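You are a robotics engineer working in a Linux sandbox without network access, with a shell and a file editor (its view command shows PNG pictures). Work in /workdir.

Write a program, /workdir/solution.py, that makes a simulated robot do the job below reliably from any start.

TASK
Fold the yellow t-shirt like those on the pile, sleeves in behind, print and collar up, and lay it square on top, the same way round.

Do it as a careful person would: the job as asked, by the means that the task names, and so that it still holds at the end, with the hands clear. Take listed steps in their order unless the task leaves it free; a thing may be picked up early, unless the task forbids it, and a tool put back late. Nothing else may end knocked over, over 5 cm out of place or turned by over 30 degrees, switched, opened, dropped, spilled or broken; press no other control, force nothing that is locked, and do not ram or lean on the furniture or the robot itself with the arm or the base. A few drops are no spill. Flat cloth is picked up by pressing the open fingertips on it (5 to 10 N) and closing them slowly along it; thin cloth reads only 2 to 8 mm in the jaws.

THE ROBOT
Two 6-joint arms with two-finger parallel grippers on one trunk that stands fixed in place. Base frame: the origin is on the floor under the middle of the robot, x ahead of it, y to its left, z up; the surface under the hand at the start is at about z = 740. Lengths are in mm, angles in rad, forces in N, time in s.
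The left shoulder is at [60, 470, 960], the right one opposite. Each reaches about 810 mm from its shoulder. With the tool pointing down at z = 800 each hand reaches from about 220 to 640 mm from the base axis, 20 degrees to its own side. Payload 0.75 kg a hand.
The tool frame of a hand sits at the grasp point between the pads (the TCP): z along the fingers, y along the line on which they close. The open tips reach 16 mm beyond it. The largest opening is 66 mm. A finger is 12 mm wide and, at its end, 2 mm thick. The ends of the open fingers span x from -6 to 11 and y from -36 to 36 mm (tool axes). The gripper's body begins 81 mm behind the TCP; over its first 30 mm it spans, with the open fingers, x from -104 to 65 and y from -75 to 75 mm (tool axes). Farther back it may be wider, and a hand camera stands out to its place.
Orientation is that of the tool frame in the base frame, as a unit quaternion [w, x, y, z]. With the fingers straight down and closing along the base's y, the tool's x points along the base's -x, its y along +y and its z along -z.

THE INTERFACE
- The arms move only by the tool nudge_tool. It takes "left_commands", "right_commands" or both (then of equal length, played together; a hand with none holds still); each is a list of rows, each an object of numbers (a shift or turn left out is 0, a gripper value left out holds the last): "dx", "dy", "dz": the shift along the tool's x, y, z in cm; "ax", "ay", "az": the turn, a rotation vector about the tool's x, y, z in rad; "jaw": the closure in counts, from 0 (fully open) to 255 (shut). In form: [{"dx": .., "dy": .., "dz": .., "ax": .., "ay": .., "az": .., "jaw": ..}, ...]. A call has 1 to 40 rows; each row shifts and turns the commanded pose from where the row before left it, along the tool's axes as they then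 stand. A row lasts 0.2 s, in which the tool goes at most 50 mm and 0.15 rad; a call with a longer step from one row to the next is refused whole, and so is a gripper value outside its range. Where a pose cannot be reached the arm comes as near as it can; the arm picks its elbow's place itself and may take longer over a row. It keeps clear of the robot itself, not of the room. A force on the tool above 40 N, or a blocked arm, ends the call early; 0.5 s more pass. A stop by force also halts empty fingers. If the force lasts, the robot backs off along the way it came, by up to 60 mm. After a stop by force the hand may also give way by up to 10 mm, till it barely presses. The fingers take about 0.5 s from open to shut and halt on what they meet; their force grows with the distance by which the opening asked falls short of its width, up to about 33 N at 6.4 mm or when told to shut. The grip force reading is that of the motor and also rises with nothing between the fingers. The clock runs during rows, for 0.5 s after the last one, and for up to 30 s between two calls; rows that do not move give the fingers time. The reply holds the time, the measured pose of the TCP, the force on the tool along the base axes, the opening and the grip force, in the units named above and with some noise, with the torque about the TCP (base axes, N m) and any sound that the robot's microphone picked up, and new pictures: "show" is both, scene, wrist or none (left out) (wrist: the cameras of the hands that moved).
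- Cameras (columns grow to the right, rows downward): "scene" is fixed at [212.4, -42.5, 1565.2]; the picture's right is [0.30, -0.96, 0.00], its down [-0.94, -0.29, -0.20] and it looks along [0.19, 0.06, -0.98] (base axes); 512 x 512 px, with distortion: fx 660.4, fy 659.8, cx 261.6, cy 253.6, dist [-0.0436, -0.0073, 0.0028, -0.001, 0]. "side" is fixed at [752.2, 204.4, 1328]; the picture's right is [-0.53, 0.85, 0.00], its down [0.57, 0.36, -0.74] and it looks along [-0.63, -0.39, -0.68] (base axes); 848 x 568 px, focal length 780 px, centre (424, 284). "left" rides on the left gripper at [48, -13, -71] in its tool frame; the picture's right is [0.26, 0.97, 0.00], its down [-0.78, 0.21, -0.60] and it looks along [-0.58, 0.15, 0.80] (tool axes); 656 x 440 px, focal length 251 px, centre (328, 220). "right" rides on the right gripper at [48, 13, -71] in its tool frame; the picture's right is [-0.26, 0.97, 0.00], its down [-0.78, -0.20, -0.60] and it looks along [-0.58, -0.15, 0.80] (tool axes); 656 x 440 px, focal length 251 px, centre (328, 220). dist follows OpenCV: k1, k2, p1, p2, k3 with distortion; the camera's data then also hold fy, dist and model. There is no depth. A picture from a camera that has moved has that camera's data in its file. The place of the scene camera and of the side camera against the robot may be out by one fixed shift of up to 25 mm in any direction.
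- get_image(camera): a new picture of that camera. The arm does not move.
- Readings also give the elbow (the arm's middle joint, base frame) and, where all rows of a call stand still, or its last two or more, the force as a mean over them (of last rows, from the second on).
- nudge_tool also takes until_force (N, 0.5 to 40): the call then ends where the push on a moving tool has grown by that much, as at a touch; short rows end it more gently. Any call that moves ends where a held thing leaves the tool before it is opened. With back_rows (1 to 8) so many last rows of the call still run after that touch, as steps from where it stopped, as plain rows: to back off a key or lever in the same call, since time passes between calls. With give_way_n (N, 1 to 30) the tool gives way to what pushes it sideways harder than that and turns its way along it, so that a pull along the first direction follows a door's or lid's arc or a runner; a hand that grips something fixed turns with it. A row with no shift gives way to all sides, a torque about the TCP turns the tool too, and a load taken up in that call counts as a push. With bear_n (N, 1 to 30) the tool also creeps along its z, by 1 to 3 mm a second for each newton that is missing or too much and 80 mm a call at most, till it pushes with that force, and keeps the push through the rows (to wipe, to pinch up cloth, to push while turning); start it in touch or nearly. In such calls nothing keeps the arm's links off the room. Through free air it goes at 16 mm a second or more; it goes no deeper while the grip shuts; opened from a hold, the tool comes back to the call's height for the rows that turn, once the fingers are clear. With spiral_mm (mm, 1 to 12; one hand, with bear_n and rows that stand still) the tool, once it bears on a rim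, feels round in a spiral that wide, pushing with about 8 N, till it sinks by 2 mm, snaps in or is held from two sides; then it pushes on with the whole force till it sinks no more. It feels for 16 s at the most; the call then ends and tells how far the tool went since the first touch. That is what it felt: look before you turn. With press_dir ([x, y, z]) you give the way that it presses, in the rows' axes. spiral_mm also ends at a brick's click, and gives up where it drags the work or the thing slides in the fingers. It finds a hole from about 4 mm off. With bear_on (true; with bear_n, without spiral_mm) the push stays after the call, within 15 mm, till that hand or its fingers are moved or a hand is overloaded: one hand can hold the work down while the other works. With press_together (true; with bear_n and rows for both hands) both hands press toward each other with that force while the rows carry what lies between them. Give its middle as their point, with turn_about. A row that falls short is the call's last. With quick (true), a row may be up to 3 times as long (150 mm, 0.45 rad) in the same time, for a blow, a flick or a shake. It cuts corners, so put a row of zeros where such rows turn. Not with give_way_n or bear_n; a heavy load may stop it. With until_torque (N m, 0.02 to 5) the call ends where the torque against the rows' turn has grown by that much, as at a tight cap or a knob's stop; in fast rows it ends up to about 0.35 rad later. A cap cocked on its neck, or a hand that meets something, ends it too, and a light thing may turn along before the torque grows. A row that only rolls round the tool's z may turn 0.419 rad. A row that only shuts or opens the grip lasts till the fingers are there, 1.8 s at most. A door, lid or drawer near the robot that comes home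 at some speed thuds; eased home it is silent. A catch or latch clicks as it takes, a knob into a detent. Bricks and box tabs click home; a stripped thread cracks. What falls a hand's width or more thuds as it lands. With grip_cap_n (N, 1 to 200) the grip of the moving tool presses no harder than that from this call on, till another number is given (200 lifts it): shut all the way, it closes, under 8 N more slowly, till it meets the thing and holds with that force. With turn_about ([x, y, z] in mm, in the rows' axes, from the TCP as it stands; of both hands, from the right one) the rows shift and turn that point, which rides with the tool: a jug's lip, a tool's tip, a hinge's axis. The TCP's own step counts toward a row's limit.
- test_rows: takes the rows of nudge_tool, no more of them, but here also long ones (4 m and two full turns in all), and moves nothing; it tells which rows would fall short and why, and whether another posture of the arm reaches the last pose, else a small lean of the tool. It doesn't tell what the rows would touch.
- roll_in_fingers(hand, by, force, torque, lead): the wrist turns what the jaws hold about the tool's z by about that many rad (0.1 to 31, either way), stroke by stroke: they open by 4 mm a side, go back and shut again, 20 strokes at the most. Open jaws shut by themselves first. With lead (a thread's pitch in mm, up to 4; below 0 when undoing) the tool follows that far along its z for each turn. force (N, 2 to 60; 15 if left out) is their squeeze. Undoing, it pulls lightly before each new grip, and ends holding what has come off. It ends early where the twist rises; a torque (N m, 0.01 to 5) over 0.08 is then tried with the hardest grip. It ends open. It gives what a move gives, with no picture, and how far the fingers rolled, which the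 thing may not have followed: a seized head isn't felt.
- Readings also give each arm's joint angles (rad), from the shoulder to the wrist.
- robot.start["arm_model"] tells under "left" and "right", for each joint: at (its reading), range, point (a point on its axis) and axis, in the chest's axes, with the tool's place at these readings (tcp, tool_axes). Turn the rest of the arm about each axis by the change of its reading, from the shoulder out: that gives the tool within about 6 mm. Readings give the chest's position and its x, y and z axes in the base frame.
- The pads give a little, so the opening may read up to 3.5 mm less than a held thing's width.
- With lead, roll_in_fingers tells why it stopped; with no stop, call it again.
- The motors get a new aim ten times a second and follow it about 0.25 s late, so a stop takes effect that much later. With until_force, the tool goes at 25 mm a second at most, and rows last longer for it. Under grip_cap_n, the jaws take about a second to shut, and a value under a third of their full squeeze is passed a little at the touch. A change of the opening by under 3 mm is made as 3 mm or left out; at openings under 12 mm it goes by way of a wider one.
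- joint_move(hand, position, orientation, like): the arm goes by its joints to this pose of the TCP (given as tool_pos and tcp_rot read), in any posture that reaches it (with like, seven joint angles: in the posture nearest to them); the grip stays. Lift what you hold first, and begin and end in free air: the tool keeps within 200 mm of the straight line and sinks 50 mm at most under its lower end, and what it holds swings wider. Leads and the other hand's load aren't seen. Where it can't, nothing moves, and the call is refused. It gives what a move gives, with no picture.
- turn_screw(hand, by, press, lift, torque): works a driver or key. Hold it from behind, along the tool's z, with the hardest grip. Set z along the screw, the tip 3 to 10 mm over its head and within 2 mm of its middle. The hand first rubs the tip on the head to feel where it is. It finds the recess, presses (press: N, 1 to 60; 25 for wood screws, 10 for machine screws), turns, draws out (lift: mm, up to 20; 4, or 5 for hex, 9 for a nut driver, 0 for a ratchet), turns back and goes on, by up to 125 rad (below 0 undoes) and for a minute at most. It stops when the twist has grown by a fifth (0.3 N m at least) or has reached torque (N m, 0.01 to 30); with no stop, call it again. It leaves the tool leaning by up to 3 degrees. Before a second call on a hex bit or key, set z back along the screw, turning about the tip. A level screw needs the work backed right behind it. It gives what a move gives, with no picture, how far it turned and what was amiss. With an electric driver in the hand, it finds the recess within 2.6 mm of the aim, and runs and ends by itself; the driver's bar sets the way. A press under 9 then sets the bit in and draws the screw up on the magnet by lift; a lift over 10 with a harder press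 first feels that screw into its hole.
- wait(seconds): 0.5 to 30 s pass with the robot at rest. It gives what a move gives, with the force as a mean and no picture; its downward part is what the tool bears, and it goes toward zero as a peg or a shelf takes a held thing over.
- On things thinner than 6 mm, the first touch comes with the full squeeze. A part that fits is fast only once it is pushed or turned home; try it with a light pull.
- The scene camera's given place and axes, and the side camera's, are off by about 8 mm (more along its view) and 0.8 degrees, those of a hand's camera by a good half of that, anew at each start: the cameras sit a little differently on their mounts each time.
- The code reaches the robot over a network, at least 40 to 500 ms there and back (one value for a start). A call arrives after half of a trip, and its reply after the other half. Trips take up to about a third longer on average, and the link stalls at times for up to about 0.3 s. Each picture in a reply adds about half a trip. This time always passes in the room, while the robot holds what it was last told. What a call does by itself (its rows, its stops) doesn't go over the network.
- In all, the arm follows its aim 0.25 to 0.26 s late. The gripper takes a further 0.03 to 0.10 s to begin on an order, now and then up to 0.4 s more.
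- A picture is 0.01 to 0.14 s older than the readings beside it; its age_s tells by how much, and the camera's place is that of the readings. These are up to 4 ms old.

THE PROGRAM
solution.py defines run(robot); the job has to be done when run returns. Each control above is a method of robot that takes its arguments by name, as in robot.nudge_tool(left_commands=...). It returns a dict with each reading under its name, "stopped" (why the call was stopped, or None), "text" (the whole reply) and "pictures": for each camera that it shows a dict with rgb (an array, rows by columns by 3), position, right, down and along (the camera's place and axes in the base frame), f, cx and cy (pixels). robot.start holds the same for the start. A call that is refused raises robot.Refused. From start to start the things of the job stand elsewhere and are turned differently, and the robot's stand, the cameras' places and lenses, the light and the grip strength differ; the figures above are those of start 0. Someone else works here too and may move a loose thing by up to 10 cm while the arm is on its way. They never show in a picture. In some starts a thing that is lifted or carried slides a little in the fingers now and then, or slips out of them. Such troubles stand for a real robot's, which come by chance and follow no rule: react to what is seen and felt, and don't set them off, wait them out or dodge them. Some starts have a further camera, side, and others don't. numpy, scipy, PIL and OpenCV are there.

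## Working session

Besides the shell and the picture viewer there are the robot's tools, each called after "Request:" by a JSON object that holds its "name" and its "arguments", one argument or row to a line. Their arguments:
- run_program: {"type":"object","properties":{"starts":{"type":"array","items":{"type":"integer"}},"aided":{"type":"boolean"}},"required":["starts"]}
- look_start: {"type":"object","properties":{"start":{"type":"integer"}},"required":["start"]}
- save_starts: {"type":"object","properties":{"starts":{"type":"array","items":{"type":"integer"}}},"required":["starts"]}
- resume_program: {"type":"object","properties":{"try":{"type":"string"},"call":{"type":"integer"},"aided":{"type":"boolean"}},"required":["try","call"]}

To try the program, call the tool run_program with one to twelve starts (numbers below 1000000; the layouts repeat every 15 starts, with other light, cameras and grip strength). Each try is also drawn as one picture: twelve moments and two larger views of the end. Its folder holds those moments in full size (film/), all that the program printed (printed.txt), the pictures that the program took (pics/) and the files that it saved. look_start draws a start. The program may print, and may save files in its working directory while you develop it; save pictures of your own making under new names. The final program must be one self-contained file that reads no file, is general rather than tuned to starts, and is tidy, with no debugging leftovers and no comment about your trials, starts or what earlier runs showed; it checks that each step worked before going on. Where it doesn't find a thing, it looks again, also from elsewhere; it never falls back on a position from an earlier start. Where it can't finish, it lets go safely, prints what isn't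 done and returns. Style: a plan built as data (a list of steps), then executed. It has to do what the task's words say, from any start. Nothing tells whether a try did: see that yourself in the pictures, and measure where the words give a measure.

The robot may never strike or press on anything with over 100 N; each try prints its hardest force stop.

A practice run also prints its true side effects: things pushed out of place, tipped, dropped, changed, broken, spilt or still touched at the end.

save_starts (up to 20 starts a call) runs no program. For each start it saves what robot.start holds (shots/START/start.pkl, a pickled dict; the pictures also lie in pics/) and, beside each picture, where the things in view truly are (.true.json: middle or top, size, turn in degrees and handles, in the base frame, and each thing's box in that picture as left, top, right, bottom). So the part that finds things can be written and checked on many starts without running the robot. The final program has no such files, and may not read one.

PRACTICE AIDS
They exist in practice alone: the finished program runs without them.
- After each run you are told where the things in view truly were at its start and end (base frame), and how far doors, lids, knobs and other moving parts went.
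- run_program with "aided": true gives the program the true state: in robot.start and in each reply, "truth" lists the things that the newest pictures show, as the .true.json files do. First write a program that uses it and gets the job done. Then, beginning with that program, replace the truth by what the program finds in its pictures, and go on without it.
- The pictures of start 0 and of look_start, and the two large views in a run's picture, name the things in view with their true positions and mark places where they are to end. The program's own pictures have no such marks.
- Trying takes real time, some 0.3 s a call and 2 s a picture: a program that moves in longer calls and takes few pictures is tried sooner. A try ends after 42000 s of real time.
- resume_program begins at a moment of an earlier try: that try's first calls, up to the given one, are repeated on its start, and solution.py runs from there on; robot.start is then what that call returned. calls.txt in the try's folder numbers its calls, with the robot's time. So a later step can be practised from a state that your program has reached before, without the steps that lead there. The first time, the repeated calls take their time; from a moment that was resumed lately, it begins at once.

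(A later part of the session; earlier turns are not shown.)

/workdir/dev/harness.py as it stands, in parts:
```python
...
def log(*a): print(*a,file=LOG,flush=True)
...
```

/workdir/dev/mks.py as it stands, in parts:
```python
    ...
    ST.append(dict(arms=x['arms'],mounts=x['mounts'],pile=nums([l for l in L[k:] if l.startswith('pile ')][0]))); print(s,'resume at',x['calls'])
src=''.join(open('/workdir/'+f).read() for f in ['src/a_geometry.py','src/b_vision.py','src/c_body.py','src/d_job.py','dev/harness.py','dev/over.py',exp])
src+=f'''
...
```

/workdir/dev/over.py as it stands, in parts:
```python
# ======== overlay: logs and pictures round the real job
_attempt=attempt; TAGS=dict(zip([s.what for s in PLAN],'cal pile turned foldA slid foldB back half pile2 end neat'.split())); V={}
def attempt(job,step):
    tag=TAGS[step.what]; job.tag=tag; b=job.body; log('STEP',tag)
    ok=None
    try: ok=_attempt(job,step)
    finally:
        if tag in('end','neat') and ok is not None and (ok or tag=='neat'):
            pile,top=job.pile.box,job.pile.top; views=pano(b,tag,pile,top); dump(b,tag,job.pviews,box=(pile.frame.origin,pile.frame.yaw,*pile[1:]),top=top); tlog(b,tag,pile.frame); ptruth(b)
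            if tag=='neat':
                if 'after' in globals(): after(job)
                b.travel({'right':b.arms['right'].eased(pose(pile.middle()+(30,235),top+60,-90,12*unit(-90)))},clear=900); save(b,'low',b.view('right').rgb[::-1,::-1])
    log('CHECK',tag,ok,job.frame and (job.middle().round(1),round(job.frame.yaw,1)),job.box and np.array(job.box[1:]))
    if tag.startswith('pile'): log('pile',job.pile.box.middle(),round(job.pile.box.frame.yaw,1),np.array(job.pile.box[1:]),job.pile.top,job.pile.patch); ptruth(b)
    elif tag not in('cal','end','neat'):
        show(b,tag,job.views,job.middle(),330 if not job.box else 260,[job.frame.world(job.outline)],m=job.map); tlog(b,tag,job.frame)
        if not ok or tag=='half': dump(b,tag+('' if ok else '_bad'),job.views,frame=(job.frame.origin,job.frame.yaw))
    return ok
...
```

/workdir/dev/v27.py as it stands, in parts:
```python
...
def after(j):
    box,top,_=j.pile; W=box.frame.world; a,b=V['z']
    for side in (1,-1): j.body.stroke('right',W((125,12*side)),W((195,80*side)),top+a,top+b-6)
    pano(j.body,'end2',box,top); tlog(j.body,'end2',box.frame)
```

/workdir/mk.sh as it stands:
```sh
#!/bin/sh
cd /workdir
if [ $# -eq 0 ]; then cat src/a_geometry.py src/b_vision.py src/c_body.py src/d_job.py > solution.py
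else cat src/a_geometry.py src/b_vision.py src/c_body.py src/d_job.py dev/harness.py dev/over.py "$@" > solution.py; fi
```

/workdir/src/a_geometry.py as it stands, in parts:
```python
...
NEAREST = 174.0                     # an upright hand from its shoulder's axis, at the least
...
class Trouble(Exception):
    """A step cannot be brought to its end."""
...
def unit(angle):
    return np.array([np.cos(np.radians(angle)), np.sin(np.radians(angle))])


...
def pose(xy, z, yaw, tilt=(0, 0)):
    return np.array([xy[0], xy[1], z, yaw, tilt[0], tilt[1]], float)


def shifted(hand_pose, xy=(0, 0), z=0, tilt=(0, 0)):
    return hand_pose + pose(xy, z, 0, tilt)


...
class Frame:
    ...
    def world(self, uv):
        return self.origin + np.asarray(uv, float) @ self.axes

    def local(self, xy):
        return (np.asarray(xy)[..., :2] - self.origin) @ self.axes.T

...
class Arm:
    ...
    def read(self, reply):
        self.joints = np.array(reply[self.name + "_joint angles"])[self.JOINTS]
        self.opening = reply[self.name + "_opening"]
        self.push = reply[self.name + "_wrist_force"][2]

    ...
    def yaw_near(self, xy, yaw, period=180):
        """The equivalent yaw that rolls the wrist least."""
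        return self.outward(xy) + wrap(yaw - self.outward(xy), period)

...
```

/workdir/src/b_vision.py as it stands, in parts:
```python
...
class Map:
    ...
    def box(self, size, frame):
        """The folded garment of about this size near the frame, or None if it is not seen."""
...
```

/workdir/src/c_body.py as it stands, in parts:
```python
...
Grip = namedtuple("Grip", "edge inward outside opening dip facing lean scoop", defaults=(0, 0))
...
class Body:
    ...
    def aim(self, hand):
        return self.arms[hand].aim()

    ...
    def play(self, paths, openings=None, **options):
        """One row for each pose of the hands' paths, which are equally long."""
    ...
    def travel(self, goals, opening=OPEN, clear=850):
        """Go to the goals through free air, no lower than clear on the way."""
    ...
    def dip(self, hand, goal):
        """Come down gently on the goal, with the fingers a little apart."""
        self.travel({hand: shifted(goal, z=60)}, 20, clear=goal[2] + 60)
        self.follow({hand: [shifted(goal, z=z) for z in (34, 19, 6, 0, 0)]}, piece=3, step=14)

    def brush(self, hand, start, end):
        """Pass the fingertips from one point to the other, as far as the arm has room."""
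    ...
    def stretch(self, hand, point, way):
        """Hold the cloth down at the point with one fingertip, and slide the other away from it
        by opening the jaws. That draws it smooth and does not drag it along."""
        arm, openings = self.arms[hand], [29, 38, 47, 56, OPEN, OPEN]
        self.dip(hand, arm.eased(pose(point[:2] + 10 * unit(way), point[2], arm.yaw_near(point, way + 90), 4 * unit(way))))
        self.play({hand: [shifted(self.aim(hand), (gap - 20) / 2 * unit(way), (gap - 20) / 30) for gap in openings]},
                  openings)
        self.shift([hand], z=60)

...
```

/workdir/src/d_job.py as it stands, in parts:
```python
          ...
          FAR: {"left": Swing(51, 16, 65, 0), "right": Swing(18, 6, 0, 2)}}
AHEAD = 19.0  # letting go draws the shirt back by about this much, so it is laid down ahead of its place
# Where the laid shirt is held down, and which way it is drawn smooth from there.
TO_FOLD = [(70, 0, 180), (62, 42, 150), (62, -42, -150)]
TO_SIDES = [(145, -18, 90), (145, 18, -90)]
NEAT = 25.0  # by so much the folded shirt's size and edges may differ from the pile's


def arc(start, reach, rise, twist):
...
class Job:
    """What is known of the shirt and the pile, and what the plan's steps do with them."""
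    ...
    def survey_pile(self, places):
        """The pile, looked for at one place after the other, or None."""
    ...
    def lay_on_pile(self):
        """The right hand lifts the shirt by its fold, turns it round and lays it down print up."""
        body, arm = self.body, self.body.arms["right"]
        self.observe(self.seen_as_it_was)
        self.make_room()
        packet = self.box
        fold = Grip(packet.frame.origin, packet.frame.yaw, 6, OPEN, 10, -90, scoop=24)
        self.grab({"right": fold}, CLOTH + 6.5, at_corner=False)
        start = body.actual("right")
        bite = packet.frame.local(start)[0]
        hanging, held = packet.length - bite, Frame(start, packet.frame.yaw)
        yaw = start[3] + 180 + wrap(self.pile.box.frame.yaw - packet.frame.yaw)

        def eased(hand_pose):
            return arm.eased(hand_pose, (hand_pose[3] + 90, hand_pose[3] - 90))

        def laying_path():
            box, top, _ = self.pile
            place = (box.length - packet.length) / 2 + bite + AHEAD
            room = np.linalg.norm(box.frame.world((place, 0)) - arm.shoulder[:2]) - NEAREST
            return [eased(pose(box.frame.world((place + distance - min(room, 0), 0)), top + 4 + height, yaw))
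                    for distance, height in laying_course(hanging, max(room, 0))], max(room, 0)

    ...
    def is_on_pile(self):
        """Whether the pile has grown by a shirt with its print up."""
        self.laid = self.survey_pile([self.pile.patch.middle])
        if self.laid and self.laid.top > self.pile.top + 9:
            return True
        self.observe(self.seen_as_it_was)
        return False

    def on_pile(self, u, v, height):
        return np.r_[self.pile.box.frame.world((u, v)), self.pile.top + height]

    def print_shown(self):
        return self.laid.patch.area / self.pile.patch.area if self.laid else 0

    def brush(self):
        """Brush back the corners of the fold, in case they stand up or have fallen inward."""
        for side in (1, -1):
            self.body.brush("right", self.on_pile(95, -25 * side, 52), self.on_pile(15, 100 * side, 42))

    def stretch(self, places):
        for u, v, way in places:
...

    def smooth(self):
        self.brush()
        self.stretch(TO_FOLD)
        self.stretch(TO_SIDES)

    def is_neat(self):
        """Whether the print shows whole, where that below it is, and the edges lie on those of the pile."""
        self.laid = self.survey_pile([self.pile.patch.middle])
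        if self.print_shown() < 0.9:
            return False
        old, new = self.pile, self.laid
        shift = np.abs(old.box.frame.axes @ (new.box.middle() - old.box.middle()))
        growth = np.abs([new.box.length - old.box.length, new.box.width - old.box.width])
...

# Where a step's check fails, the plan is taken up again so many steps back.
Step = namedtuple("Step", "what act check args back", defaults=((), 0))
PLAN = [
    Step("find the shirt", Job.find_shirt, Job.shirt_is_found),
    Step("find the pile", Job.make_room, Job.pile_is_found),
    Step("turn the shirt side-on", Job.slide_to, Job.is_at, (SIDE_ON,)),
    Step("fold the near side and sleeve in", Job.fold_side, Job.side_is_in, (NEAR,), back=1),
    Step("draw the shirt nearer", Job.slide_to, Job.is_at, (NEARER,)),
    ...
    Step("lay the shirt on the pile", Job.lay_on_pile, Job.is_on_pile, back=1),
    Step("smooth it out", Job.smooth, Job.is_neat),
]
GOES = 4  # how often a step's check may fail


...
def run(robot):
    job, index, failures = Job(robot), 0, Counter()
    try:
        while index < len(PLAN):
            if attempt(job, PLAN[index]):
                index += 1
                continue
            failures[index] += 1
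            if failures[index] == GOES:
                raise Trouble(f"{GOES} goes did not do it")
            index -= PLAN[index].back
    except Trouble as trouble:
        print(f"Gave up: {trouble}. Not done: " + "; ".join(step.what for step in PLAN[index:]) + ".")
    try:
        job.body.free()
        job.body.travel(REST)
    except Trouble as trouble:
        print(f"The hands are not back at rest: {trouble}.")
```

```bash
cd /workdir; cp -r src src_v2; python3 - <<'E'
import re
p='src/d_job.py'; s=open(p).read()
def rep(a,b):
    global s
    assert s.count(a)==1,a
    s=s.replace(a,b)
rep('''AHEAD = 19.0  # letting go draws the shirt back by about this much, so it is laid down ahead of its place
''','''AIM_OFF = (19, 5)  # laying it down draws the shirt back and to the right, so it is aimed off by this much
''')
rep('''NEAT = 25.0  # by so much the folded shirt's size and edges may differ from the pile's
''','''NEAT = 25.0   # by so much the folded shirt's size and edges may differ from the pile's
WHOLE = 0.86  # a print that looks smaller than this share of the one below is creased or covered
''')
rep('fold = Grip(packet.frame.origin, packet','fold = Grip(packet.frame.world((0, -7)), packet')
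rep('bite = packet.frame.local(start)[0]','bite, aside = packet.frame.local(start)')
rep('''            place = (box.length - packet.length) / 2 + bite + AHEAD
            room = np.linalg.norm(box.frame.world((place, 0)) - arm.shoulder[:2]) - NEAREST
            return [eased(pose(box.frame.world((place + distance - min(room, 0), 0)), top + 4 + height, yaw))
''','''            u, v = np.add(AIM_OFF, ((box.length - packet.length) / 2 + bite, -aside))
            room = np.linalg.norm(box.frame.world((u, 0)) - arm.shoulder[:2]) - NEAREST
            return [eased(pose(box.frame.world((u + distance - min(room, 0), v)), top + 4 + height, yaw))
''')
rep('''    def brush(self):
        """Brush back the corners of the fold, in case they stand up or have fallen inward."""
        for side in (1, -1):
            self.body.brush("right", self.on_pile(95, -25 * side, 52), self.on_pile(15, 100 * side, 42))

''','')
rep('''    def smooth(self):
        self.brush()
        self.stretch(TO_FOLD)
        self.stretch(TO_SIDES)
''','''    def smooth(self):
        """Brush back the corners of the fold, in case they stand up, and draw the top flat."""
        for side in (1, -1):
            self.body.brush("right", self.on_pile(95, -25 * side, 52), self.on_pile(15, 100 * side, 42))
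        self.stretch(TO_FOLD)

    def uncrease(self):
        """Draw the print out to both sides, unless it shows whole."""
        if self.print_shown() < WHOLE:
            self.stretch(TO_SIDES)
            self.laid = self.survey_pile([self.pile.patch.middle])
''')
rep('''        self.laid = self.survey_pile([self.pile.patch.middle])
        if self.print_shown() < 0.9:
            return False
''','''        if self.print_shown() < WHOLE:
            return False
''')
rep('''Step = namedtuple("Step", "what act check args back", defaults=((), 0))''','''Step = namedtuple("Step", "what act check args back goes", defaults=((), 0, 4))''')
rep('''# Where a step's check fails, the plan is taken up again so many steps back.''','''# Where a step's check fails, the plan is taken up again back steps earlier, till its goes are spent.''')
rep('''    Step("smooth it out", Job.smooth, Job.is_neat),
]
GOES = 4  # how often a step's check may fail
''','''    Step("smooth it out", Job.smooth, Job.is_on_pile, goes=1),
    Step("leave it neat, with no crease in the print", Job.uncrease, Job.is_neat, goes=2),
]
''')
rep('''            if failures[index] == GOES:
                raise Trouble(f"{GOES} goes did not do it")
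''','''            if failures[index] == PLAN[index].goes:
                raise Trouble("the step's check keeps failing")
''')
open(p,'w').write(s)
p='src/c_body.py'; s=open(p).read()
rep('''        self.dip(hand, arm.eased(pose(point[:2] + 10 * unit(way), point[2], arm.yaw_near(point, way + 90), 4 * unit(way))))
        self.play({hand: [shifted(self.aim(hand), (gap - 20) / 2 * unit(way), (gap - 20) / 30) for gap in openings]},
                  openings)
''','''        yaw, along = arm.yaw_near(point, way + 90), unit(way)
        self.dip(hand, arm.eased(pose(point[:2] + 10 * along, point[2], yaw, 4 * along)))
        self.play({hand: [shifted(self.aim(hand), (gap - 20) / 2 * along, (gap - 20) / 30) for gap in openings]},
                  openings)
''')
open(p,'w').write(s)
E
awk 'length>120{print FILENAME": "FNR": "length}' src/*.py; cat dev/fake.py | head -60; for s in 331 337 341; do grep -n "STEP\|local\|pinch\|!!\|carry" runs/033_start$s/log.txt | sed -n '/STEP foldB/,/STEP back/p' | cut -c1-260 | head -14; done
```

```text
"""Kinematic dry run: a fake robot that follows its commands and draws a flat shirt."""
import sys,os,pickle,numpy as np,cv2,copy
sys.path.insert(0,'/workdir/dev'); from util import load,truth
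from scipy.spatial.transform import Rotation as Rot
os.makedirs('/workdir/tmp/fake',exist_ok=True); os.chdir('/workdir/tmp/fake')
S={}; exec(compile(open('/workdir/solution.py').read(),'solution.py','exec'),S); S['PRESSED']=0
class Refused(Exception): pass
class Fake:
    Refused=Refused
    def __init__(s,i):
        s.start=load(i); s.start['truth']=s.T=truth(i); s.arms={h:S['Arm'](h,s.start) for h in('left','right')}; s.t=0; s.op={'left':66,'right':66}; s.warn=set(); s.shape=S['SHIRT']; s.stage=0; s.grab=0; s.ptop=800
        t=s.T[0]; c=np.array(t['own_corners'])[:,:2]; s.F=S['Frame']((c[0]+c[1])/2,S['heading'](c[1]-c[0])-90)
        T2=__import__('json').load(open(f'/workdir/shots/{i}/pics/000_right.true.json'))['things']; p=max([t for t in s.T+T2 if t['name'].startswith('folded')],key=lambda t:t['centre'][2]); s.P=S['Frame'](p['centre'],p['yaw']+90)
        s.cam={}
        for h,a in s.arms.items():
            p,R=a.forward(a.joints)[:2]; c=s.start['pictures'][h]; s.cam[h]=(R.T@(c['position']-p),R.T@np.array([c['right'],c['down'],c['along']]).T)
    def reply(s):
        r=dict(stopped=None,time_s=s.t,text='',pictures={},truth=s.T)
        for h,a in s.arms.items(): r.update({h+'_joint angles':np.insert(a.joints,2,0),h+'_opening':max(s.op[h],3),h+'_wrist_force':[0,0,9],h+'_grip_force':0})
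        return r
    def wait(s,seconds): return s.reply()
    def nudge_tool(s,left_commands=None,right_commands=None,**kw):
        C={h:c for h,c in(('left',left_commands),('right',right_commands)) if c}; n=len(next(iter(C.values()))); assert all(len(c)==n for c in C.values()) and n<=40
        before={h:a.actual() for h,a in s.arms.items()}
        for k in range(n):
            for h,c in C.items():
                r=c[k]; a=s.arms[h]; p,R=a.forward(a.joints)[:2]; d=np.array([r['dx'],r['dy'],r['dz']])*10; w=np.array([r['ax'],r['ay'],r['az']])
                if np.linalg.norm(d)>50 or np.linalg.norm(w)>.15: raise Refused(f'long row {d} {w}')
                p=p+R@d; R=R@Rot.from_rotvec(w).as_matrix(); f=R[:,2]; tilt=np.degrees(np.arccos(np.clip(-f[2],-1,1)))*S['unit'](S['heading'](f)); yaw=S['heading'](S['turn']([-tilt[1],tilt[0],0])@-R[:,0]); tip=p+16*f
                P=S['pose'](tip,tip[2],yaw,tilt); a.joints=a.joints_for(P,a.joints); rng=np.array(s.start['arm_model'][h]['range'])[a.JOINTS]
                if a.shortfall(P)>6: s.warn.add((h,'short',int(a.shortfall(P)),tuple(P.round(-1))))
                if ((a.joints<rng[:,0]+.05)|(a.joints>rng[:,1]-.05)).any(): s.warn.add((h,'joint',tuple(a.joints.round(1)),tuple(P.round(-1))))
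                if 'jaw' in r:
                    s.op[h]=66*(1-r['jaw']/255)
                    if s.op[h]<1: s.grab=1
                    elif s.grab and h=='right':
                        s.grab=0; s.stage+=1; s.shape=[S['ONE_SIDE_IN'],S['STRIP'].polygon(),S['PACKET'].polygon(),S['PACKET'].polygon()*.001][s.stage-1]
                        if s.stage==3: s.F=S['Frame'](s.F.world((88,0)),s.F.yaw)
                        if s.stage==4: s.ptop=825
            bl,br=[a.balls()[6:] for a in s.arms.values()]; g=min(np.linalg.norm(p-q)-r1-r2 for p,r1 in bl for q,r2 in br)
            if g<-72: s.warn.add(('near',int(g),tuple(s.arms['left'].actual()[:3].round(-1)),tuple(s.arms['right'].actual()[:3].round(-1))))
        if kw.get('bear_n') and len(C)==2 and not s.grab:
            A=np.array([before[h][:2] for h in C]); B=np.array([s.arms[h].actual()[:2] for h in C]); dy=S['wrap'](S['heading'](B[1]-B[0])-S['heading'](A[1]-A[0])); s.F=S['Frame'].placing(s.F.local(A.mean(0)),B.mean(0),s.F.yaw+dy)
        s.t+=n*.2+.5; return s.reply()
    def get_image(s,camera):
        c=dict(s.start['pictures'][camera])
        if camera in s.arms:
            a=s.arms[camera]; p,R=a.forward(a.joints)[:2]; c['position']=p+R@s.cam[camera][0]; c['right'],c['down'],c['along']=(R@s.cam[camera][1]).T
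        c['rgb']=np.full(c['rgb'].shape,60,np.uint8); v=S['View'](camera,c,{},np.zeros(6)); H,W=c['rgb'].shape[:2]; ray=v.rays(np.stack(np.meshgrid(np.arange(0,W,2.),np.arange(0,H,2.)),-1).reshape(-1,2)); im=np.full((len(ray),3),60,np.uint8)
        im[S['signed_distance'](s.F.local(v.ground(ray,742.5)),s.shape)*SG>0]=(200,160,55); uv=s.P.local(v.ground(ray,s.ptop)); im[(abs(uv)<(114,94)).all(1)]=(200,160,55); im[abs(uv-(-25,0)).sum(1)<50]=(130,80,210)
        c['rgb']=cv2.resize(im.reshape(H//2,W//2,3),(W,H)); r=s.reply(); r['pictures']={camera:c}; return r
SG=np.sign(S['signed_distance'](np.array([[200,0.]]),S['SHIRT']))[0]
for i in map(int,sys.argv[1:]):
    r=Fake(i); S['run'](r); print(i,'time',round(r.t),'warnings',len(r.warn))
    for w in sorted(r.warn,key=str)[:int(os.environ.get('NW',8))]: print('   ',str(w).replace('np.float64',''))
70:STEP foldB
72:foldB local [-0.5  1.6] 0.2
73:foldB local [2.4 7.3] 2.0
79:#147 t=182 w=1092 pinch>press>hold l [ 571.5  246.3  743.3 -122.4   -3.7    2.5] e[ 2.3 -9.5  7. ] Fz2.4 o27.9 | r [486.7 -53.  745.8  91.8  -5.4  16.2] e[0.3 1.5 7. ] Fz10.0 o27.5
80:#148 t=183 w=1111 pinch>press>hold l [ 571.6  246.3  741.3 -122.4   -3.6    2.5] e[ 2.6 -9.7  7. ] Fz9.8 o27.5 | r [486.5 -52.6 745.9  91.8  -5.5  16.3] e[0.1 1.9 7. ] Fz8.1 o27.5
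81:#149 t=190 w=1214 fold_side>grab>pinch l [ 573.1  246.4  741.7 -122.3   -3.3    2.2] e[ 4.  -9.6  7. ] Fz8.8 o2.2 | r [488.1 -50.7 746.   91.6  -5.2  16.7] e[1.7 3.9 7. ] Fz8.6 o2.2
82:   !! stopped in row 6 (right hand): the held thing left the tool; the commanded pose is now the measured one
87:#154 t=198 w=1306 carry>g>let_go l [ 575.1  246.6  748.5 -122.3   -2.7    2.1] e[ 0.2 -2.8  3.2] Fz1.0 o19.1
98:STEP slid
105:STEP foldB
107:foldB local [-2.   2.7] 1.0
108:foldB local [ 0.3 12.1] -0.1
114:#180 t=229 w=1386 pinch>press>hold l [ 578.1  241.3  741.3 -121.9   -4.2    2.5] e[ 0.6 -4.5  7. ] Fz6.5 o27.3 | r [493.5 -56.8 746.   89.3  -4.8  16.4] e[2.3 5.  7. ] Fz10.0 o27.3
115:#181 t=231 w=1427 fold_side>grab>pinch l [ 579.6  240.6  741.5 -121.9   -4.2    2.5] e[ 2.2 -5.2  7. ] Fz8.5 o2.6 | r [494.8 -55.2 746.2  89.3  -4.7  16.6] e[3.7 6.7 7. ] Fz9.4 o1.5
69:STEP foldB
71:foldB local [2.3 1.3] 0.3
72:foldB local [2.3 5. ] 0.1
76:#144 t=181 w=1020 pinch>press>hold l [ 567.2  250.   739.4 -121.2   -4.3    2.5] e[ 2.7 -4.8  7. ] Fz7.5 o27.5 | r [484.  -56.2 745.1  90.5  -4.9  13.9] e[1.7 3.7 7. ] Fz8.0 o27.2
77:#145 t=188 w=1134 fold_side>grab>pinch l [ 568.7  249.6  739.8 -121.1   -3.8    2.3] e[ 4.1 -5.2  7. ] Fz8.9 o3.0 | r [485.6 -54.3 745.9  90.4  -4.9  14.6] e[3.2 5.8 7. ] Fz8.5 o2.8
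78:   !! stopped in row 6 (right hand): the held thing left the tool; the commanded pose is now the measured one
83:#150 t=196 w=1214 carry>g>let_go l [ 570.2  249.   747.2 -121.    -3.9    2.1] e[-0.7 -2.8  3.5] Fz1.6 o19.8
94:STEP slid
101:STEP foldB
103:foldB local [-0.6 -0.2] 0.5
104:foldB local [ 0.2 10.8] -1.9
108:#174 t=226 w=1285 pinch>press>hold l [ 577.9  235.4  739.6 -122.5   -4.3    2.6] e[ 2.6 -4.1  7. ] Fz7.0 o28.0 | r [492.2 -59.4 745.8  87.6  -4.1  14.3] e[2.5 5.7 7. ] Fz8.3 o27.2
109:#175 t=232 w=1378 fold_side>grab>pinch l [ 578.8  235.7  739.8 -122.1   -4.     2.7] e[ 3.5 -3.8  7. ] Fz8.7 o2.5 | r [494.3 -56.5 746.2  87.9  -4.   15.2] e[4.5 8.7 7. ] Fz9.0 o2.5
121:STEP back
67:STEP foldB
69:foldB local [ 1.4 -0.2] 0.0
70:foldB local [1.9 5.2] 1.0
76:#144 t=217 w=1142 pinch>press>hold l [ 571.5  242.   739.9 -122.3   -4.     2.7] e[ 1.3 -6.3  7. ] Fz6.7 o27.5 | r [486.3 -58.7 745.5  90.5  -5.4  13.8] e[0.8 2.5 7. ] Fz10.1 o27.4
77:#145 t=219 w=1176 fold_side>grab>pinch l [ 572.9  242.5  741.  -122.3   -3.8    2.6] e[ 2.6 -5.6  7. ] Fz8.8 o2.2 | r [488.4 -56.1 745.6  90.8  -4.9  14.4] e[2.9 5.2 7. ] Fz7.6 o1.6
80:   !! stopped in row 5 (right hand): the held thing left the tool; the commanded pose is now the measured one
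91:STEP back
```

```bash
cd /workdir; cat > dev/slip.py <<'E'
import re,sys,glob,numpy as np
for run in sys.argv[1:]:
  for d in sorted(glob.glob(f'/workdir/runs/{run}_start*')):
    L=open(d+'/log.txt').read().split('\n')
    try: i=L.index('STEP foldB')
    except ValueError: continue
    j=next(k for k in range(i,len(L)) if L[k].startswith('CHECK')); S=L[i:j]
    loc=[l[12:] for l in S if l.startswith('foldB local')]
    pin=[l for l in S if '>pinch l' in l]
    st=[l[6:40] for l in S if l.startswith('   !!')]
    if not pin: continue
    n=[list(map(float,re.findall(r'-?\d+\.?\d*',p))) for p in pin[-1].split('>pinch l')[1].split('|')]
    if len(n)<2: continue
    print(d.split('runs/')[1],'l',np.round(n[0][:3]),n[0][-1],'r',np.round(n[1][:3]),'tilt',np.round(n[1][4:6]),'e',n[1][6:8],'F',n[1][-2],'o',n[1][-1],'d',round(np.hypot(n[0][0]-n[1][0],n[0][1]-n[1][1])),loc[-1],st[:1])
E
python3 dev/slip.py 027 031 032 033 | sed 's/_start/ /'
```

```text
027 210 l [570. 244. 741.] 2.5 r [488. -58. 745.] tilt [-6. 14.] e [3.2, 4.1] F 8.6 o 2.2 d 312 [0.5 4.5] 0.3 []
027 211 l [574. 257. 744.] 2.7 r [505. -32. 745.] tilt [-6. 25.] e [5.3, 2.3] F 9.8 o 2.3 d 297 [ 5.5 10.7] 3.5 ['stopped in row 3 (left hand): the ']
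027 212 l [572. 251. 744.] 2.6 r [493. -52. 745.] tilt [-5. 17.] e [6.9, 2.3] F 9.5 o 2.2 d 314 [3.1 5.8] 0.4 []
027 213 l [564. 251. 743.] 2.2 r [488. -46. 746.] tilt [-5. 17.] e [4.7, 5.5] F 8.6 o 2.2 d 307 [1.9 8.4] 1.1 []
027 214 l [569. 243. 743.] 2.2 r [487. -59. 743.] tilt [-5. 13.] e [1.3, 3.6] F 7.7 o 2.2 d 313 [-0.2  3.5] -0.7 []
027 215 l [572. 257. 743.] 2.4 r [495. -45. 743.] tilt [-6. 20.] e [2.9, 6.3] F 7.9 o 2.0 d 312 [2.1 6.1] 1.8 []
027 216 l [572. 249. 744.] 7.2 r [492. -49. 746.] tilt [-5. 17.] e [7.7, 3.0] F 9.0 o 6.1 d 309 [1.  6.5] 0.5 []
027 217 l [569. 245. 742.] 3.1 r [488. -54. 746.] tilt [-6. 14.] e [4.4, 4.3] F 7.7 o 2.2 d 310 [0.1 6.8] 1.4 []
027 219 l [571. 253. 742.] 2.4 r [489. -46. 745.] tilt [-6. 18.] e [2.2, 5.0] F 9.0 o 2.4 d 310 [-0.5  6.6] 1.4 []
027 221 l [566. 248. 741.] 2.5 r [489. -56. 745.] tilt [-5. 14.] e [1.9, 7.6] F 9.1 o 2.2 d 314 [-0.1  3.4] -0.2 []
027 222 l [564. 246. 741.] 2.5 r [485. -58. 742.] tilt [-5. 13.] e [-0.6, 7.4] F 8.3 o 1.7 d 314 [-0.8  0.1] -1.2 []
027 223 l [567. 253. 742.] 2.5 r [487. -48. 743.] tilt [-5. 15.] e [5.4, 4.4] F 8.2 o 2.2 d 312 [1.6 3.5] 0.1 []
031 300 l [571. 247. 742.] 7.4 r [494. -51. 746.] tilt [-5. 17.] e [6.2, 6.2] F 8.8 o 0.0 d 308 [18.9  9.2] 2.4 []
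031 301 l [571. 252. 741.] 2.9 r [492. -47. 745.] tilt [-5. 18.] e [5.0, 2.7] F 7.9 o 1.8 d 309 [3.4 7.1] 1.9 []
031 302 l [570. 247. 744.] 2.7 r [490. -54. 746.] tilt [-5. 15.] e [2.8, 4.0] F 8.5 o 2.1 d 312 [2.4 6.8] 0.3 []
031 304 l [571. 244. 745.] 7.8 r [487. -55. 745.] tilt [-4. 14.] e [5.3, 5.1] F 8.6 o 6.5 d 311 [1.3 3.7] -0.2 []
031 305 l [571. 250. 742.] 2.6 r [492. -52. 744.] tilt [-6. 17.] e [1.3, 4.3] F 8.7 o 2.4 d 312 [0.6 4.9] 0.4 []
031 306 l [570. 252. 744.] 5.9 r [494. -48. 746.] tilt [-6. 18.] e [5.6, 1.7] F 9.2 o 2.3 d 309 [ 2.8 11. ] 2.5 []
031 307 l [568. 252. 739.] 2.5 r [496. -48. 747.] tilt [-6. 19.] e [2.4, 7.6] F 9.5 o 2.7 d 309 [1.5 5.8] 1.0 []
031 308 l [568. 251. 738.] 2.4 r [498. -53. 747.] tilt [-5. 19.] e [3.6, 6.0] F 8.7 o 1.4 d 311 [2.  2.8] 0.5 ['stopped in row 6 (right hand): the']
031 309 l [573. 242. 743.] 8.6 r [488. -57. 744.] tilt [-5. 12.] e [2.0, 2.6] F 9.2 o 1.8 d 312 [-0.7  1.9] -0.2 []
031 310 l [574. 242. 742.] 2.3 r [486. -59. 743.] tilt [-5. 13.] e [1.3, 3.2] F 8.9 o 2.3 d 313 [1.1 2.6] -0.4 []
031 311 l [578. 242. 740.] 2.7 r [492. -55. 744.] tilt [-4. 15.] e [4.0, 4.6] F 9.2 o 2.1 d 309 [1.5 4.3] 0.5 []
031 312 l [570. 249. 742.] 2.5 r [493. -52. 743.] tilt [-5. 17.] e [2.7, 5.4] F 9.5 o 3.1 d 311 [0.5 0.1] -0.7 []
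032 315 l [573. 243. 740.] 8.1 r [483. -59. 744.] tilt [-5. 12.] e [1.4, 6.2] F 8.6 o 2.2 d 314 [-1.7  1.6] -0.6 []
032 316 l [572. 252. 742.] 7.4 r [496. -45. 746.] tilt [-5. 21.] e [4.7, 3.7] F 8.4 o 2.7 d 306 [ 0.7 10. ] 1.8 []
032 317 l [572. 242. 743.] 3.0 r [486. -59. 745.] tilt [-4. 13.] e [3.9, 5.9] F 8.0 o 2.7 d 312 [0.5 4.7] -0.9 []
032 318 l [570. 248. 744.] 7.0 r [488. -51. 747.] tilt [-4. 15.] e [6.9, 6.3] F 8.7 o 2.6 d 310 [1.  5.5] 0.7 []
032 319 l [572. 240. 742.] 2.4 r [481. -62. 744.] tilt [-4.  9.] e [4.2, 4.3] F 8.6 o 2.4 d 315 [-1.2  3. ] -0.9 []
032 321 l [567. 248. 744.] 2.4 r [487. -51. 746.] tilt [-5. 16.] e [3.7, -1.5] F 9.5 o 2.0 d 309 [2.  8.7] 1.0 []
032 322 l [573. 251. 742.] 8.4 r [489. -52. 746.] tilt [-5. 14.] e [5.0, 3.7] F 9.3 o 1.9 d 314 [1.9 5.1] 0.5 []
032 323 l [570. 244. 740.] 2.6 r [490. -55. 745.] tilt [-5. 14.] e [2.4, 8.6] F 8.5 o 2.6 d 310 [1.  3.8] 0.0 []
032 325 l [572. 248. 741.] 2.9 r [498. -51. 745.] tilt [-4. 17.] e [-0.4, 8.8] F 8.3 o 2.2 d 308 [1.4 4.6] 0.1 []
032 326 l [570. 242. 742.] 2.9 r [491. -55. 745.] tilt [-4. 15.] e [2.6, 7.0] F 9.1 o 1.9 d 307 [1.2 5.2] 0.6 []
032 327 l [568. 252. 742.] 3.4 r [492. -53. 744.] tilt [-5. 17.] e [-0.6, 3.3] F 8.5 o 2.5 d 314 [0.9 0.7] -0.7 []
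032 328 l [571. 241. 744.] 2.7 r [485. -57. 744.] tilt [-5. 12.] e [2.5, 7.1] F 8.8 o 2.3 d 310 [1.6 3.1] 0.2 []
033 330 l [569. 249. 742.] 5.6 r [498. -50. 746.] tilt [-5. 18.] e [3.0, 4.0] F 8.6 o 1.7 d 308 [1.6 6.2] 1.9 []
033 331 l [573. 246. 742.] 2.2 r [488. -51. 746.] tilt [-5. 17.] e [1.7, 3.9] F 8.6 o 2.2 d 309 [2.4 7.3] 2.0 ['stopped in row 6 (right hand): the']
033 332 l [574. 246. 742.] 2.1 r [490. -53. 746.] tilt [-6. 16.] e [2.7, 2.6] F 7.5 o 1.8 d 310 [4.  7.6] 1.5 []
033 334 l [570. 240. 743.] 2.4 r [486. -65. 744.] tilt [-4. 11.] e [3.0, 5.5] F 8.3 o 2.2 d 316 [0.7 3.3] -0.7 []
033 335 l [569. 256. 743.] 2.4 r [496. -43. 744.] tilt [-6. 22.] e [3.6, 5.5] F 8.0 o 2.2 d 308 [3.2 6.8] 2.5 []
033 336 l [572. 248. 746.] 2.1 r [493. -46. 746.] tilt [-5. 19.] e [4.3, 6.0] F 9.1 o 2.4 d 305 [0.9 5.7] 1.0 []
033 337 l [569. 250. 740.] 3.0 r [486. -54. 746.] tilt [-5. 15.] e [3.2, 5.8] F 8.5 o 2.8 d 315 [2.3 5. ] 0.1 ['stopped in row 6 (right hand): the']
033 339 l [573. 247. 744.] 2.5 r [491. -51. 744.] tilt [-4. 15.] e [4.0, 4.3] F 9.0 o 2.1 d 309 [0.3 3.2] 0.2 []
033 340 l [570. 247. 742.] 2.2 r [493. -53. 746.] tilt [-4. 15.] e [2.2, 5.6] F 8.4 o 2.6 d 310 [-0.3  3.6] -1.0 []
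033 341 l [573. 242. 741.] 2.2 r [488. -56. 746.] tilt [-5. 14.] e [2.9, 5.2] F 7.6 o 1.6 d 310 [1.9 5.2] 1.0 ['stopped in row 5 (right hand): the']
033 342 l [570. 249. 743.] 2.6 r [494. -49. 742.] tilt [-4. 17.] e [0.6, 7.0] F 9.3 o 2.0 d 308 [2.4 1.1] -0.4 []
033 344 l [573. 247. 742.] 3.0 r [487. -54. 744.] tilt [-5. 15.] e [-0.6, 5.7] F 9.8 o 1.8 d 314 [-0.9  5.5] 0.4 []
```

```bash
cd /workdir; python3 - <<'E'
p='dev/over.py'; s=open(p).read()
s=s.replace("pile2 end neat'.split()","pile2 end mid neat'.split()")
s=s.replace("if tag in('end','neat') and ok is not None and (ok or tag=='neat'):","if tag in('end','mid') and ok or tag=='neat' and (not ok or job.creased):")
s=s.replace("""            if tag=='neat':
                if 'after' in globals(): after(job)
                b.travel(""","""        if tag=='neat':
                pile,top=job.pile.box,job.pile.top
                if 'after' in globals(): after(job)
                b.travel(""")
s=s.replace("not in('cal','end','neat')","not in('cal','end','mid','neat')")
s=s.replace("    ok=None\n","    ok=None; job.creased=tag=='neat' and job.print_shown()<WHOLE\n")
s=s.replace("    if tag.startswith('pile'): log(","    if tag in('end','mid','neat'): log('SHOWN',tag,round(job.print_shown(),2))\n    if tag.startswith('pile'): log(")
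open(p,'w').write(s)
E
cat > dev/v34.py <<'E'
VARIANTS={}
def setup(v): pass
E
./mk.sh; NW=20 timeout 500 python3 dev/fake.py 5 2>&1 | tail -12;  ./mk.sh dev/v34.py; NW=3 timeout 500 python3 dev/fake.py 5 2>&1 | tail -5
```

```text
5 time 383 warnings 4
    ('left', 'short', 7, ((570.0), (250.0), (820.0), (-120.0), (-0.0), (0.0)))
    ('right', 'short', 13, ((560.0), (-70.0), (770.0), (90.0), (-0.0), (20.0)))
    ('right', 'short', 8, ((550.0), (-70.0), (770.0), (90.0), (-0.0), (20.0)))
    ('right', 'short', 8, ((560.0), (-70.0), (780.0), (90.0), (0.0), (20.0)))
5 time 410 warnings 4
    ('left', 'short', 7, ((570.0), (250.0), (820.0), (-120.0), (-0.0), (0.0)))
    ('right', 'short', 13, ((560.0), (-70.0), (770.0), (90.0), (-0.0), (20.0)))
    ('right', 'short', 8, ((550.0), (-70.0), (770.0), (90.0), (-0.0), (20.0)))
```

Request:
{"name": "run_program", "arguments": {
  "starts": [345,346,347,348,349,350,351,353,355,357,358,359],
  "aided": true
}}

```text
start 345: the program ran to its end; ended at 545 s after 344 calls; force stops 0; side effects: none; picture: runs/034_start345/film.png
truly, at the start (base frame, mm): yellow t-shirt middle [450.0, 47.0, 742.0], its own corners (two of the hem, then the upper outer ends) [[217.0, -118.0, 742.0], [220.0, 215.0, 742.0], [567.0, 298.0, 743.0], [563.0, -206.0, 743.0]], the middle of its top edge [653.0, 45.0, 742.0], 100% lying open; folded yellow t-shirt middle [393.0, -440.0, 792.0], turned -79.0 degrees; folded yellow t-shirt middle [405.0, -435.0, 771.0], turned -78.0 degrees; folded yellow t-shirt middle [399.0, -431.0, 750.0], turned -81.0 degrees
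truly, at the end (base frame, mm): yellow t-shirt middle [374.0, -437.0, 814.0], its own corners (two of the hem, then the upper outer ends) [[472.0, -366.0, 808.0], [491.0, -433.0, 809.0], [397.0, -412.0, 824.0], [401.0, -481.0, 812.0]], the middle of its top edge [475.0, -402.0, 806.0], 27% lying open; folded yellow t-shirt middle [393.0, -440.0, 792.0], turned -79.0 degrees; folded yellow t-shirt middle [405.0, -435.0, 771.0], turned -78.0 degrees; folded yellow t-shirt middle [399.0, -431.0, 750.0], turned -81.0 degrees

start 346: the program ran to its end; ended at 524 s after 348 calls; force stops 0; side effects: none; picture: runs/034_start346/film.png
truly, at the start (base frame, mm): yellow t-shirt middle [427.0, -38.0, 742.0], its own corners (two of the hem, then the upper outer ends) [[200.0, -210.0, 742.0], [192.0, 123.0, 742.0], [536.0, 217.0, 743.0], [548.0, -288.0, 743.0]], the middle of its top edge [630.0, -33.0, 742.0], 100% lying open; folded yellow t-shirt middle [373.0, -454.0, 792.0], turned -113.0 degrees; folded yellow t-shirt middle [380.0, -459.0, 771.0], turned -112.0 degrees; folded yellow t-shirt middle [376.0, -449.0, 750.0], turned -114.0 degrees
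truly, at the end (base frame, mm): yellow t-shirt middle [351.0, -438.0, 814.0], its own corners (two of the hem, then the upper outer ends) [[475.0, -426.0, 809.0], [428.0, -517.0, 809.0], [368.0, -405.0, 819.0], [355.0, -483.0, 813.0]], the middle of its top edge [458.0, -478.0, 804.0], 28% lying open; folded yellow t-shirt middle [373.0, -454.0, 792.0], turned -113.0 degrees; folded yellow t-shirt middle [380.0, -459.0, 771.0], turned -112.0 degrees; folded yellow t-shirt middle [376.0, -449.0, 750.0], turned -114.0 degrees

start 347: the program ran to its end; ended at 509 s after 364 calls; force stops 0; side effects: none; picture: runs/034_start347/film.png
truly, at the start (base frame, mm): yellow t-shirt middle [441.0, -34.0, 742.0], its own corners (two of the hem, then the upper outer ends) [[199.0, -184.0, 742.0], [221.0, 148.0, 742.0], [573.0, 210.0, 743.0], [538.0, -293.0, 743.0]], the middle of its top edge [643.0, -47.0, 742.0], 100% lying open; folded yellow t-shirt middle [368.0, -488.0, 792.0], turned -88.0 degrees; folded yellow t-shirt middle [380.0, -488.0, 771.0], turned -87.0 degrees; folded yellow t-shirt middle [373.0, -484.0, 750.0], turned -89.0 degrees
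truly, at the end (base frame, mm): yellow t-shirt middle [355.0, -494.0, 815.0], its own corners (two of the hem, then the upper outer ends) [[461.0, -435.0, 810.0], [468.0, -529.0, 812.0], [359.0, -454.0, 825.0], [377.0, -536.0, 812.0]], the middle of its top edge [466.0, -493.0, 804.0], 27% lying open; folded yellow t-shirt middle [367.0, -488.0, 792.0], turned -88.0 degrees; folded yellow t-shirt middle [380.0, -488.0, 771.0], turned -87.0 degrees; folded yellow t-shirt middle [373.0, -484.0, 750.0], turned -89.0 degrees
differs 2

start 348: the program ran to its end; ended at 571 s after 348 calls; force stops 0; side effects: none; picture: runs/034_start348/film.png
truly, at the start (base frame, mm): yellow t-shirt middle [462.0, 153.0, 742.0], its own corners (two of the hem, then the upper outer ends) [[279.0, -65.0, 742.0], [196.0, 257.0, 742.0], [511.0, 426.0, 743.0], [636.0, -63.0, 743.0]], the middle of its top edge [658.0, 204.0, 742.0], 100% lying open; folded yellow t-shirt middle [412.0, -341.0, 792.0], turned -100.0 degrees
truly, at the end (base frame, mm): yellow t-shirt middle [389.0, -339.0, 814.0], its own corners (two of the hem, then the upper outer ends) [[506.0, -319.0, 807.0], [504.0, -390.0, 812.0], [398.0, -299.0, 820.0], [397.0, -381.0, 812.0]], the middle of its top edge [495.0, -358.0, 817.0], 27% lying open; folded yellow t-shirt middle [412.0, -341.0, 792.0], turned -100.0 degrees; folded yellow t-shirt middle [421.0, -351.0, 771.0], turned -99.0 degrees; folded yellow t-shirt middle [416.0, -345.0, 750.0], turned -101.0 degrees

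start 349: the program ran to its end; ended at 596 s after 351 calls; force stops 0; side effects: none; picture: runs/034_start349/film.png
truly, at the start (base frame, mm): yellow t-shirt middle [470.0, 106.0, 742.0], its own corners (two of the hem, then the upper outer ends) [[233.0, -53.0, 742.0], [244.0, 280.0, 742.0], [593.0, 354.0, 743.0], [576.0, -150.0, 743.0]], the middle of its top edge [673.0, 99.0, 742.0], 100% lying open; folded yellow t-shirt middle [351.0, -304.0, 792.0], turned -88.0 degrees; folded yellow t-shirt middle [364.0, -303.0, 771.0], turned -87.0 degrees; folded yellow t-shirt middle [357.0, -300.0, 750.0], turned -89.0 degrees
truly, at the end (base frame, mm): yellow t-shirt middle [341.0, -315.0, 815.0], its own corners (two of the hem, then the upper outer ends) [[456.0, -232.0, 811.0], [460.0, -367.0, 813.0], [374.0, -291.0, 826.0], [357.0, -357.0, 810.0]], the middle of its top edge [448.0, -304.0, 804.0], 29% lying open; folded yellow t-shirt middle [351.0, -304.0, 792.0], turned -88.0 degrees; folded yellow t-shirt middle [364.0, -303.0, 771.0], turned -87.0 degrees; folded yellow t-shirt middle [357.0, -300.0, 750.0], turned -89.0 degrees

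start 350: the program ran to its end; ended at 596 s after 354 calls; force stops 0; side effects: none; picture: runs/034_start350/film.png
truly, at the start (base frame, mm): yellow t-shirt middle [414.0, -38.0, 742.0], its own corners (two of the hem, then the upper outer ends) [[180.0, -201.0, 742.0], [185.0, 132.0, 742.0], [533.0, 212.0, 743.0], [525.0, -292.0, 743.0]], the middle of its top edge [617.0, -42.0, 742.0], 100% lying open; folded yellow t-shirt middle [323.0, -476.0, 792.0], turned -89.0 degrees; folded yellow t-shirt middle [336.0, -476.0, 771.0], turned -88.0 degrees; folded yellow t-shirt middle [328.0, -472.0, 750.0], turned -90.0 degrees
truly, at the end (base frame, mm): yellow t-shirt middle [310.0, -484.0, 813.0], its own corners (two of the hem, then the upper outer ends) [[417.0, -436.0, 809.0], [422.0, -570.0, 772.0], [334.0, -441.0, 827.0], [324.0, -532.0, 808.0]], the middle of its top edge [417.0, -468.0, 804.0], 30% lying open; folded yellow t-shirt middle [323.0, -476.0, 792.0], turned -89.0 degrees; folded yellow t-shirt middle [336.0, -476.0, 771.0], turned -88.0 degrees; folded yellow t-shirt middle [328.0, -472.0, 750.0], turned -90.0 degrees

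start 351: the program ran to its end; ended at 585 s after 355 calls; force stops 0; side effects: none; picture: runs/034_start351/film.png
truly, at the start (base frame, mm): yellow t-shirt middle [427.0, -68.0, 742.0], its own corners (two of the hem, then the upper outer ends) [[196.0, -235.0, 742.0], [195.0, 98.0, 742.0], [542.0, 184.0, 743.0], [542.0, -320.0, 743.0]], the middle of its top edge [630.0, -68.0, 742.0], 100% lying open; folded yellow t-shirt middle [437.0, -528.0, 792.0], turned -115.0 degrees; folded yellow t-shirt middle [443.0, -531.0, 771.0], turned -114.0 degrees; folded yellow t-shirt middle [440.0, -522.0, 750.0], turned -117.0 degrees
truly, at the end (base frame, mm): yellow t-shirt middle [425.0, -528.0, 816.0], its own corners (two of the hem, then the upper outer ends) [[537.0, -547.0, 807.0], [506.0, -602.0, 813.0], [458.0, -513.0, 820.0], [429.0, -573.0, 812.0]], the middle of its top edge [528.0, -579.0, 818.0], 27% lying open; folded yellow t-shirt middle [436.0, -528.0, 792.0], turned -115.0 degrees; folded yellow t-shirt middle [443.0, -531.0, 771.0], turned -114.0 degrees; folded yellow t-shirt middle [440.0, -522.0, 750.0], turned -117.0 degrees

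start 353: the program ran to its end; ended at 519 s after 363 calls; force stops 0; side effects: none; picture: runs/034_start353/film.png
truly, at the start (base frame, mm): yellow t-shirt middle [439.0, 106.0, 742.0], its own corners (two of the hem, then the upper outer ends) [[205.0, -57.0, 742.0], [211.0, 276.0, 742.0], [558.0, 356.0, 743.0], [549.0, -148.0, 743.0]], the middle of its top edge [642.0, 102.0, 742.0], 100% lying open; folded yellow t-shirt middle [466.0, -332.0, 792.0], turned -69.0 degrees; folded yellow t-shirt middle [476.0, -333.0, 771.0], turned -68.0 degrees; folded yellow t-shirt middle [469.0, -328.0, 750.0], turned -70.0 degrees
truly, at the end (base frame, mm): yellow t-shirt middle [445.0, -342.0, 814.0], its own corners (two of the hem, then the upper outer ends) [[538.0, -261.0, 815.0], [587.0, -380.0, 817.0], [453.0, -301.0, 828.0], [473.0, -383.0, 810.0]], the middle of its top edge [543.0, -300.0, 826.0], 28% lying open; folded yellow t-shirt middle [464.0, -326.0, 792.0], turned -72.0 degrees; folded yellow t-shirt middle [476.0, -328.0, 771.0], turned -70.0 degrees; folded yellow t-shirt middle [469.0, -328.0, 750.0], turned -70.0 degrees
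differs 2

start 355: the program ran to its end; ended at 525 s after 352 calls; force stops 0; side effects: none; picture: runs/034_start355/film.png
truly, at the start (base frame, mm): yellow t-shirt middle [447.0, 139.0, 742.0], its own corners (two of the hem, then the upper outer ends) [[228.0, -43.0, 742.0], [204.0, 289.0, 742.0], [544.0, 399.0, 743.0], [580.0, -104.0, 743.0]], the middle of its top edge [649.0, 154.0, 742.0], 100% lying open; folded yellow t-shirt middle [399.0, -294.0, 792.0], turned -95.0 degrees; folded yellow t-shirt middle [409.0, -300.0, 771.0], turned -94.0 degrees; folded yellow t-shirt middle [403.0, -296.0, 750.0], turned -96.0 degrees
truly, at the end (base frame, mm): yellow t-shirt middle [380.0, -295.0, 814.0], its own corners (two of the hem, then the upper outer ends) [[494.0, -253.0, 810.0], [500.0, -359.0, 811.0], [400.0, -253.0, 825.0], [387.0, -333.0, 811.0]], the middle of its top edge [488.0, -299.0, 811.0], 27% lying open; folded yellow t-shirt middle [399.0, -294.0, 792.0], turned -95.0 degrees; folded yellow t-shirt middle [409.0, -300.0, 771.0], turned -94.0 degrees; folded yellow t-shirt middle [403.0, -296.0, 750.0], turned -96.0 degrees

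start 357: the program ran to its end; ended at 610 s after 347 calls; force stops 0; side effects: none; picture: runs/034_start357/film.png
truly, at the start (base frame, mm): yellow t-shirt middle [437.0, 91.0, 742.0], its own corners (two of the hem, then the upper outer ends) [[192.0, -55.0, 742.0], [222.0, 277.0, 742.0], [574.0, 331.0, 743.0], [525.0, -169.0, 742.0]], the middle of its top edge [639.0, 72.0, 742.0], 100% lying open; folded yellow t-shirt middle [352.0, -350.0, 792.0], turned -84.0 degrees; folded yellow t-shirt middle [365.0, -345.0, 771.0], turned -83.0 degrees; folded yellow t-shirt middle [358.0, -342.0, 750.0], turned -86.0 degrees
truly, at the end (base frame, mm): yellow t-shirt middle [333.0, -351.0, 815.0], its own corners (two of the hem, then the upper outer ends) [[432.0, -308.0, 812.0], [428.0, -397.0, 822.0], [365.0, -326.0, 823.0], [362.0, -382.0, 813.0]], the middle of its top edge [441.0, -330.0, 814.0], 27% lying open; folded yellow t-shirt middle [352.0, -350.0, 792.0], turned -84.0 degrees; folded yellow t-shirt middle [365.0, -345.0, 771.0], turned -83.0 degrees; folded yellow t-shirt middle [358.0, -342.0, 750.0], turned -86.0 degrees

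start 358: the program ran to its end; ended at 499 s after 349 calls; force stops 0; side effects: none; picture: runs/034_start358/film.png
truly, at the start (base frame, mm): yellow t-shirt middle [431.0, 71.0, 742.0], its own corners (two of the hem, then the upper outer ends) [[184.0, -71.0, 742.0], [217.0, 260.0, 742.0], [571.0, 311.0, 743.0], [520.0, -191.0, 743.0]], the middle of its top edge [633.0, 51.0, 742.0], 100% lying open; folded yellow t-shirt middle [359.0, -326.0, 792.0], turned -75.0 degrees; folded yellow t-shirt middle [371.0, -323.0, 771.0], turned -74.0 degrees; folded yellow t-shirt middle [364.0, -318.0, 750.0], turned -77.0 degrees
truly, at the end (base frame, mm): yellow t-shirt middle [343.0, -331.0, 814.0], its own corners (two of the hem, then the upper outer ends) [[433.0, -225.0, 813.0], [459.0, -344.0, 811.0], [362.0, -285.0, 820.0], [373.0, -375.0, 812.0]], the middle of its top edge [446.0, -299.0, 806.0], 29% lying open; folded yellow t-shirt middle [359.0, -326.0, 792.0], turned -75.0 degrees; folded yellow t-shirt middle [371.0, -323.0, 771.0], turned -74.0 degrees; folded yellow t-shirt middle [364.0, -318.0, 750.0], turned -77.0 degrees

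start 359: the program ran to its end; ended at 531 s after 356 calls; force stops 0; side effects: none; picture: runs/034_start359/film.png
truly, at the start (base frame, mm): yellow t-shirt middle [462.0, 153.0, 742.0], its own corners (two of the hem, then the upper outer ends) [[276.0, -63.0, 742.0], [198.0, 261.0, 742.0], [515.0, 426.0, 743.0], [633.0, -65.0, 743.0]], the middle of its top edge [659.0, 201.0, 742.0], 100% lying open; folded yellow t-shirt middle [462.0, -299.0, 792.0], turned -97.0 degrees; folded yellow t-shirt middle [471.0, -307.0, 771.0], turned -96.0 degrees; folded yellow t-shirt middle [466.0, -303.0, 750.0], turned -99.0 degrees
truly, at the end (base frame, mm): yellow t-shirt middle [442.0, -301.0, 815.0], its own corners (two of the hem, then the upper outer ends) [[558.0, -233.0, 808.0], [545.0, -343.0, 812.0], [465.0, -261.0, 823.0], [461.0, -351.0, 812.0]], the middle of its top edge [557.0, -305.0, 804.0], 28% lying open; folded yellow t-shirt middle [461.0, -299.0, 792.0], turned -97.0 degrees; folded yellow t-shirt middle [471.0, -307.0, 771.0], turned -96.0 degrees; folded yellow t-shirt middle [466.0, -303.0, 750.0], turned -99.0 degrees
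```

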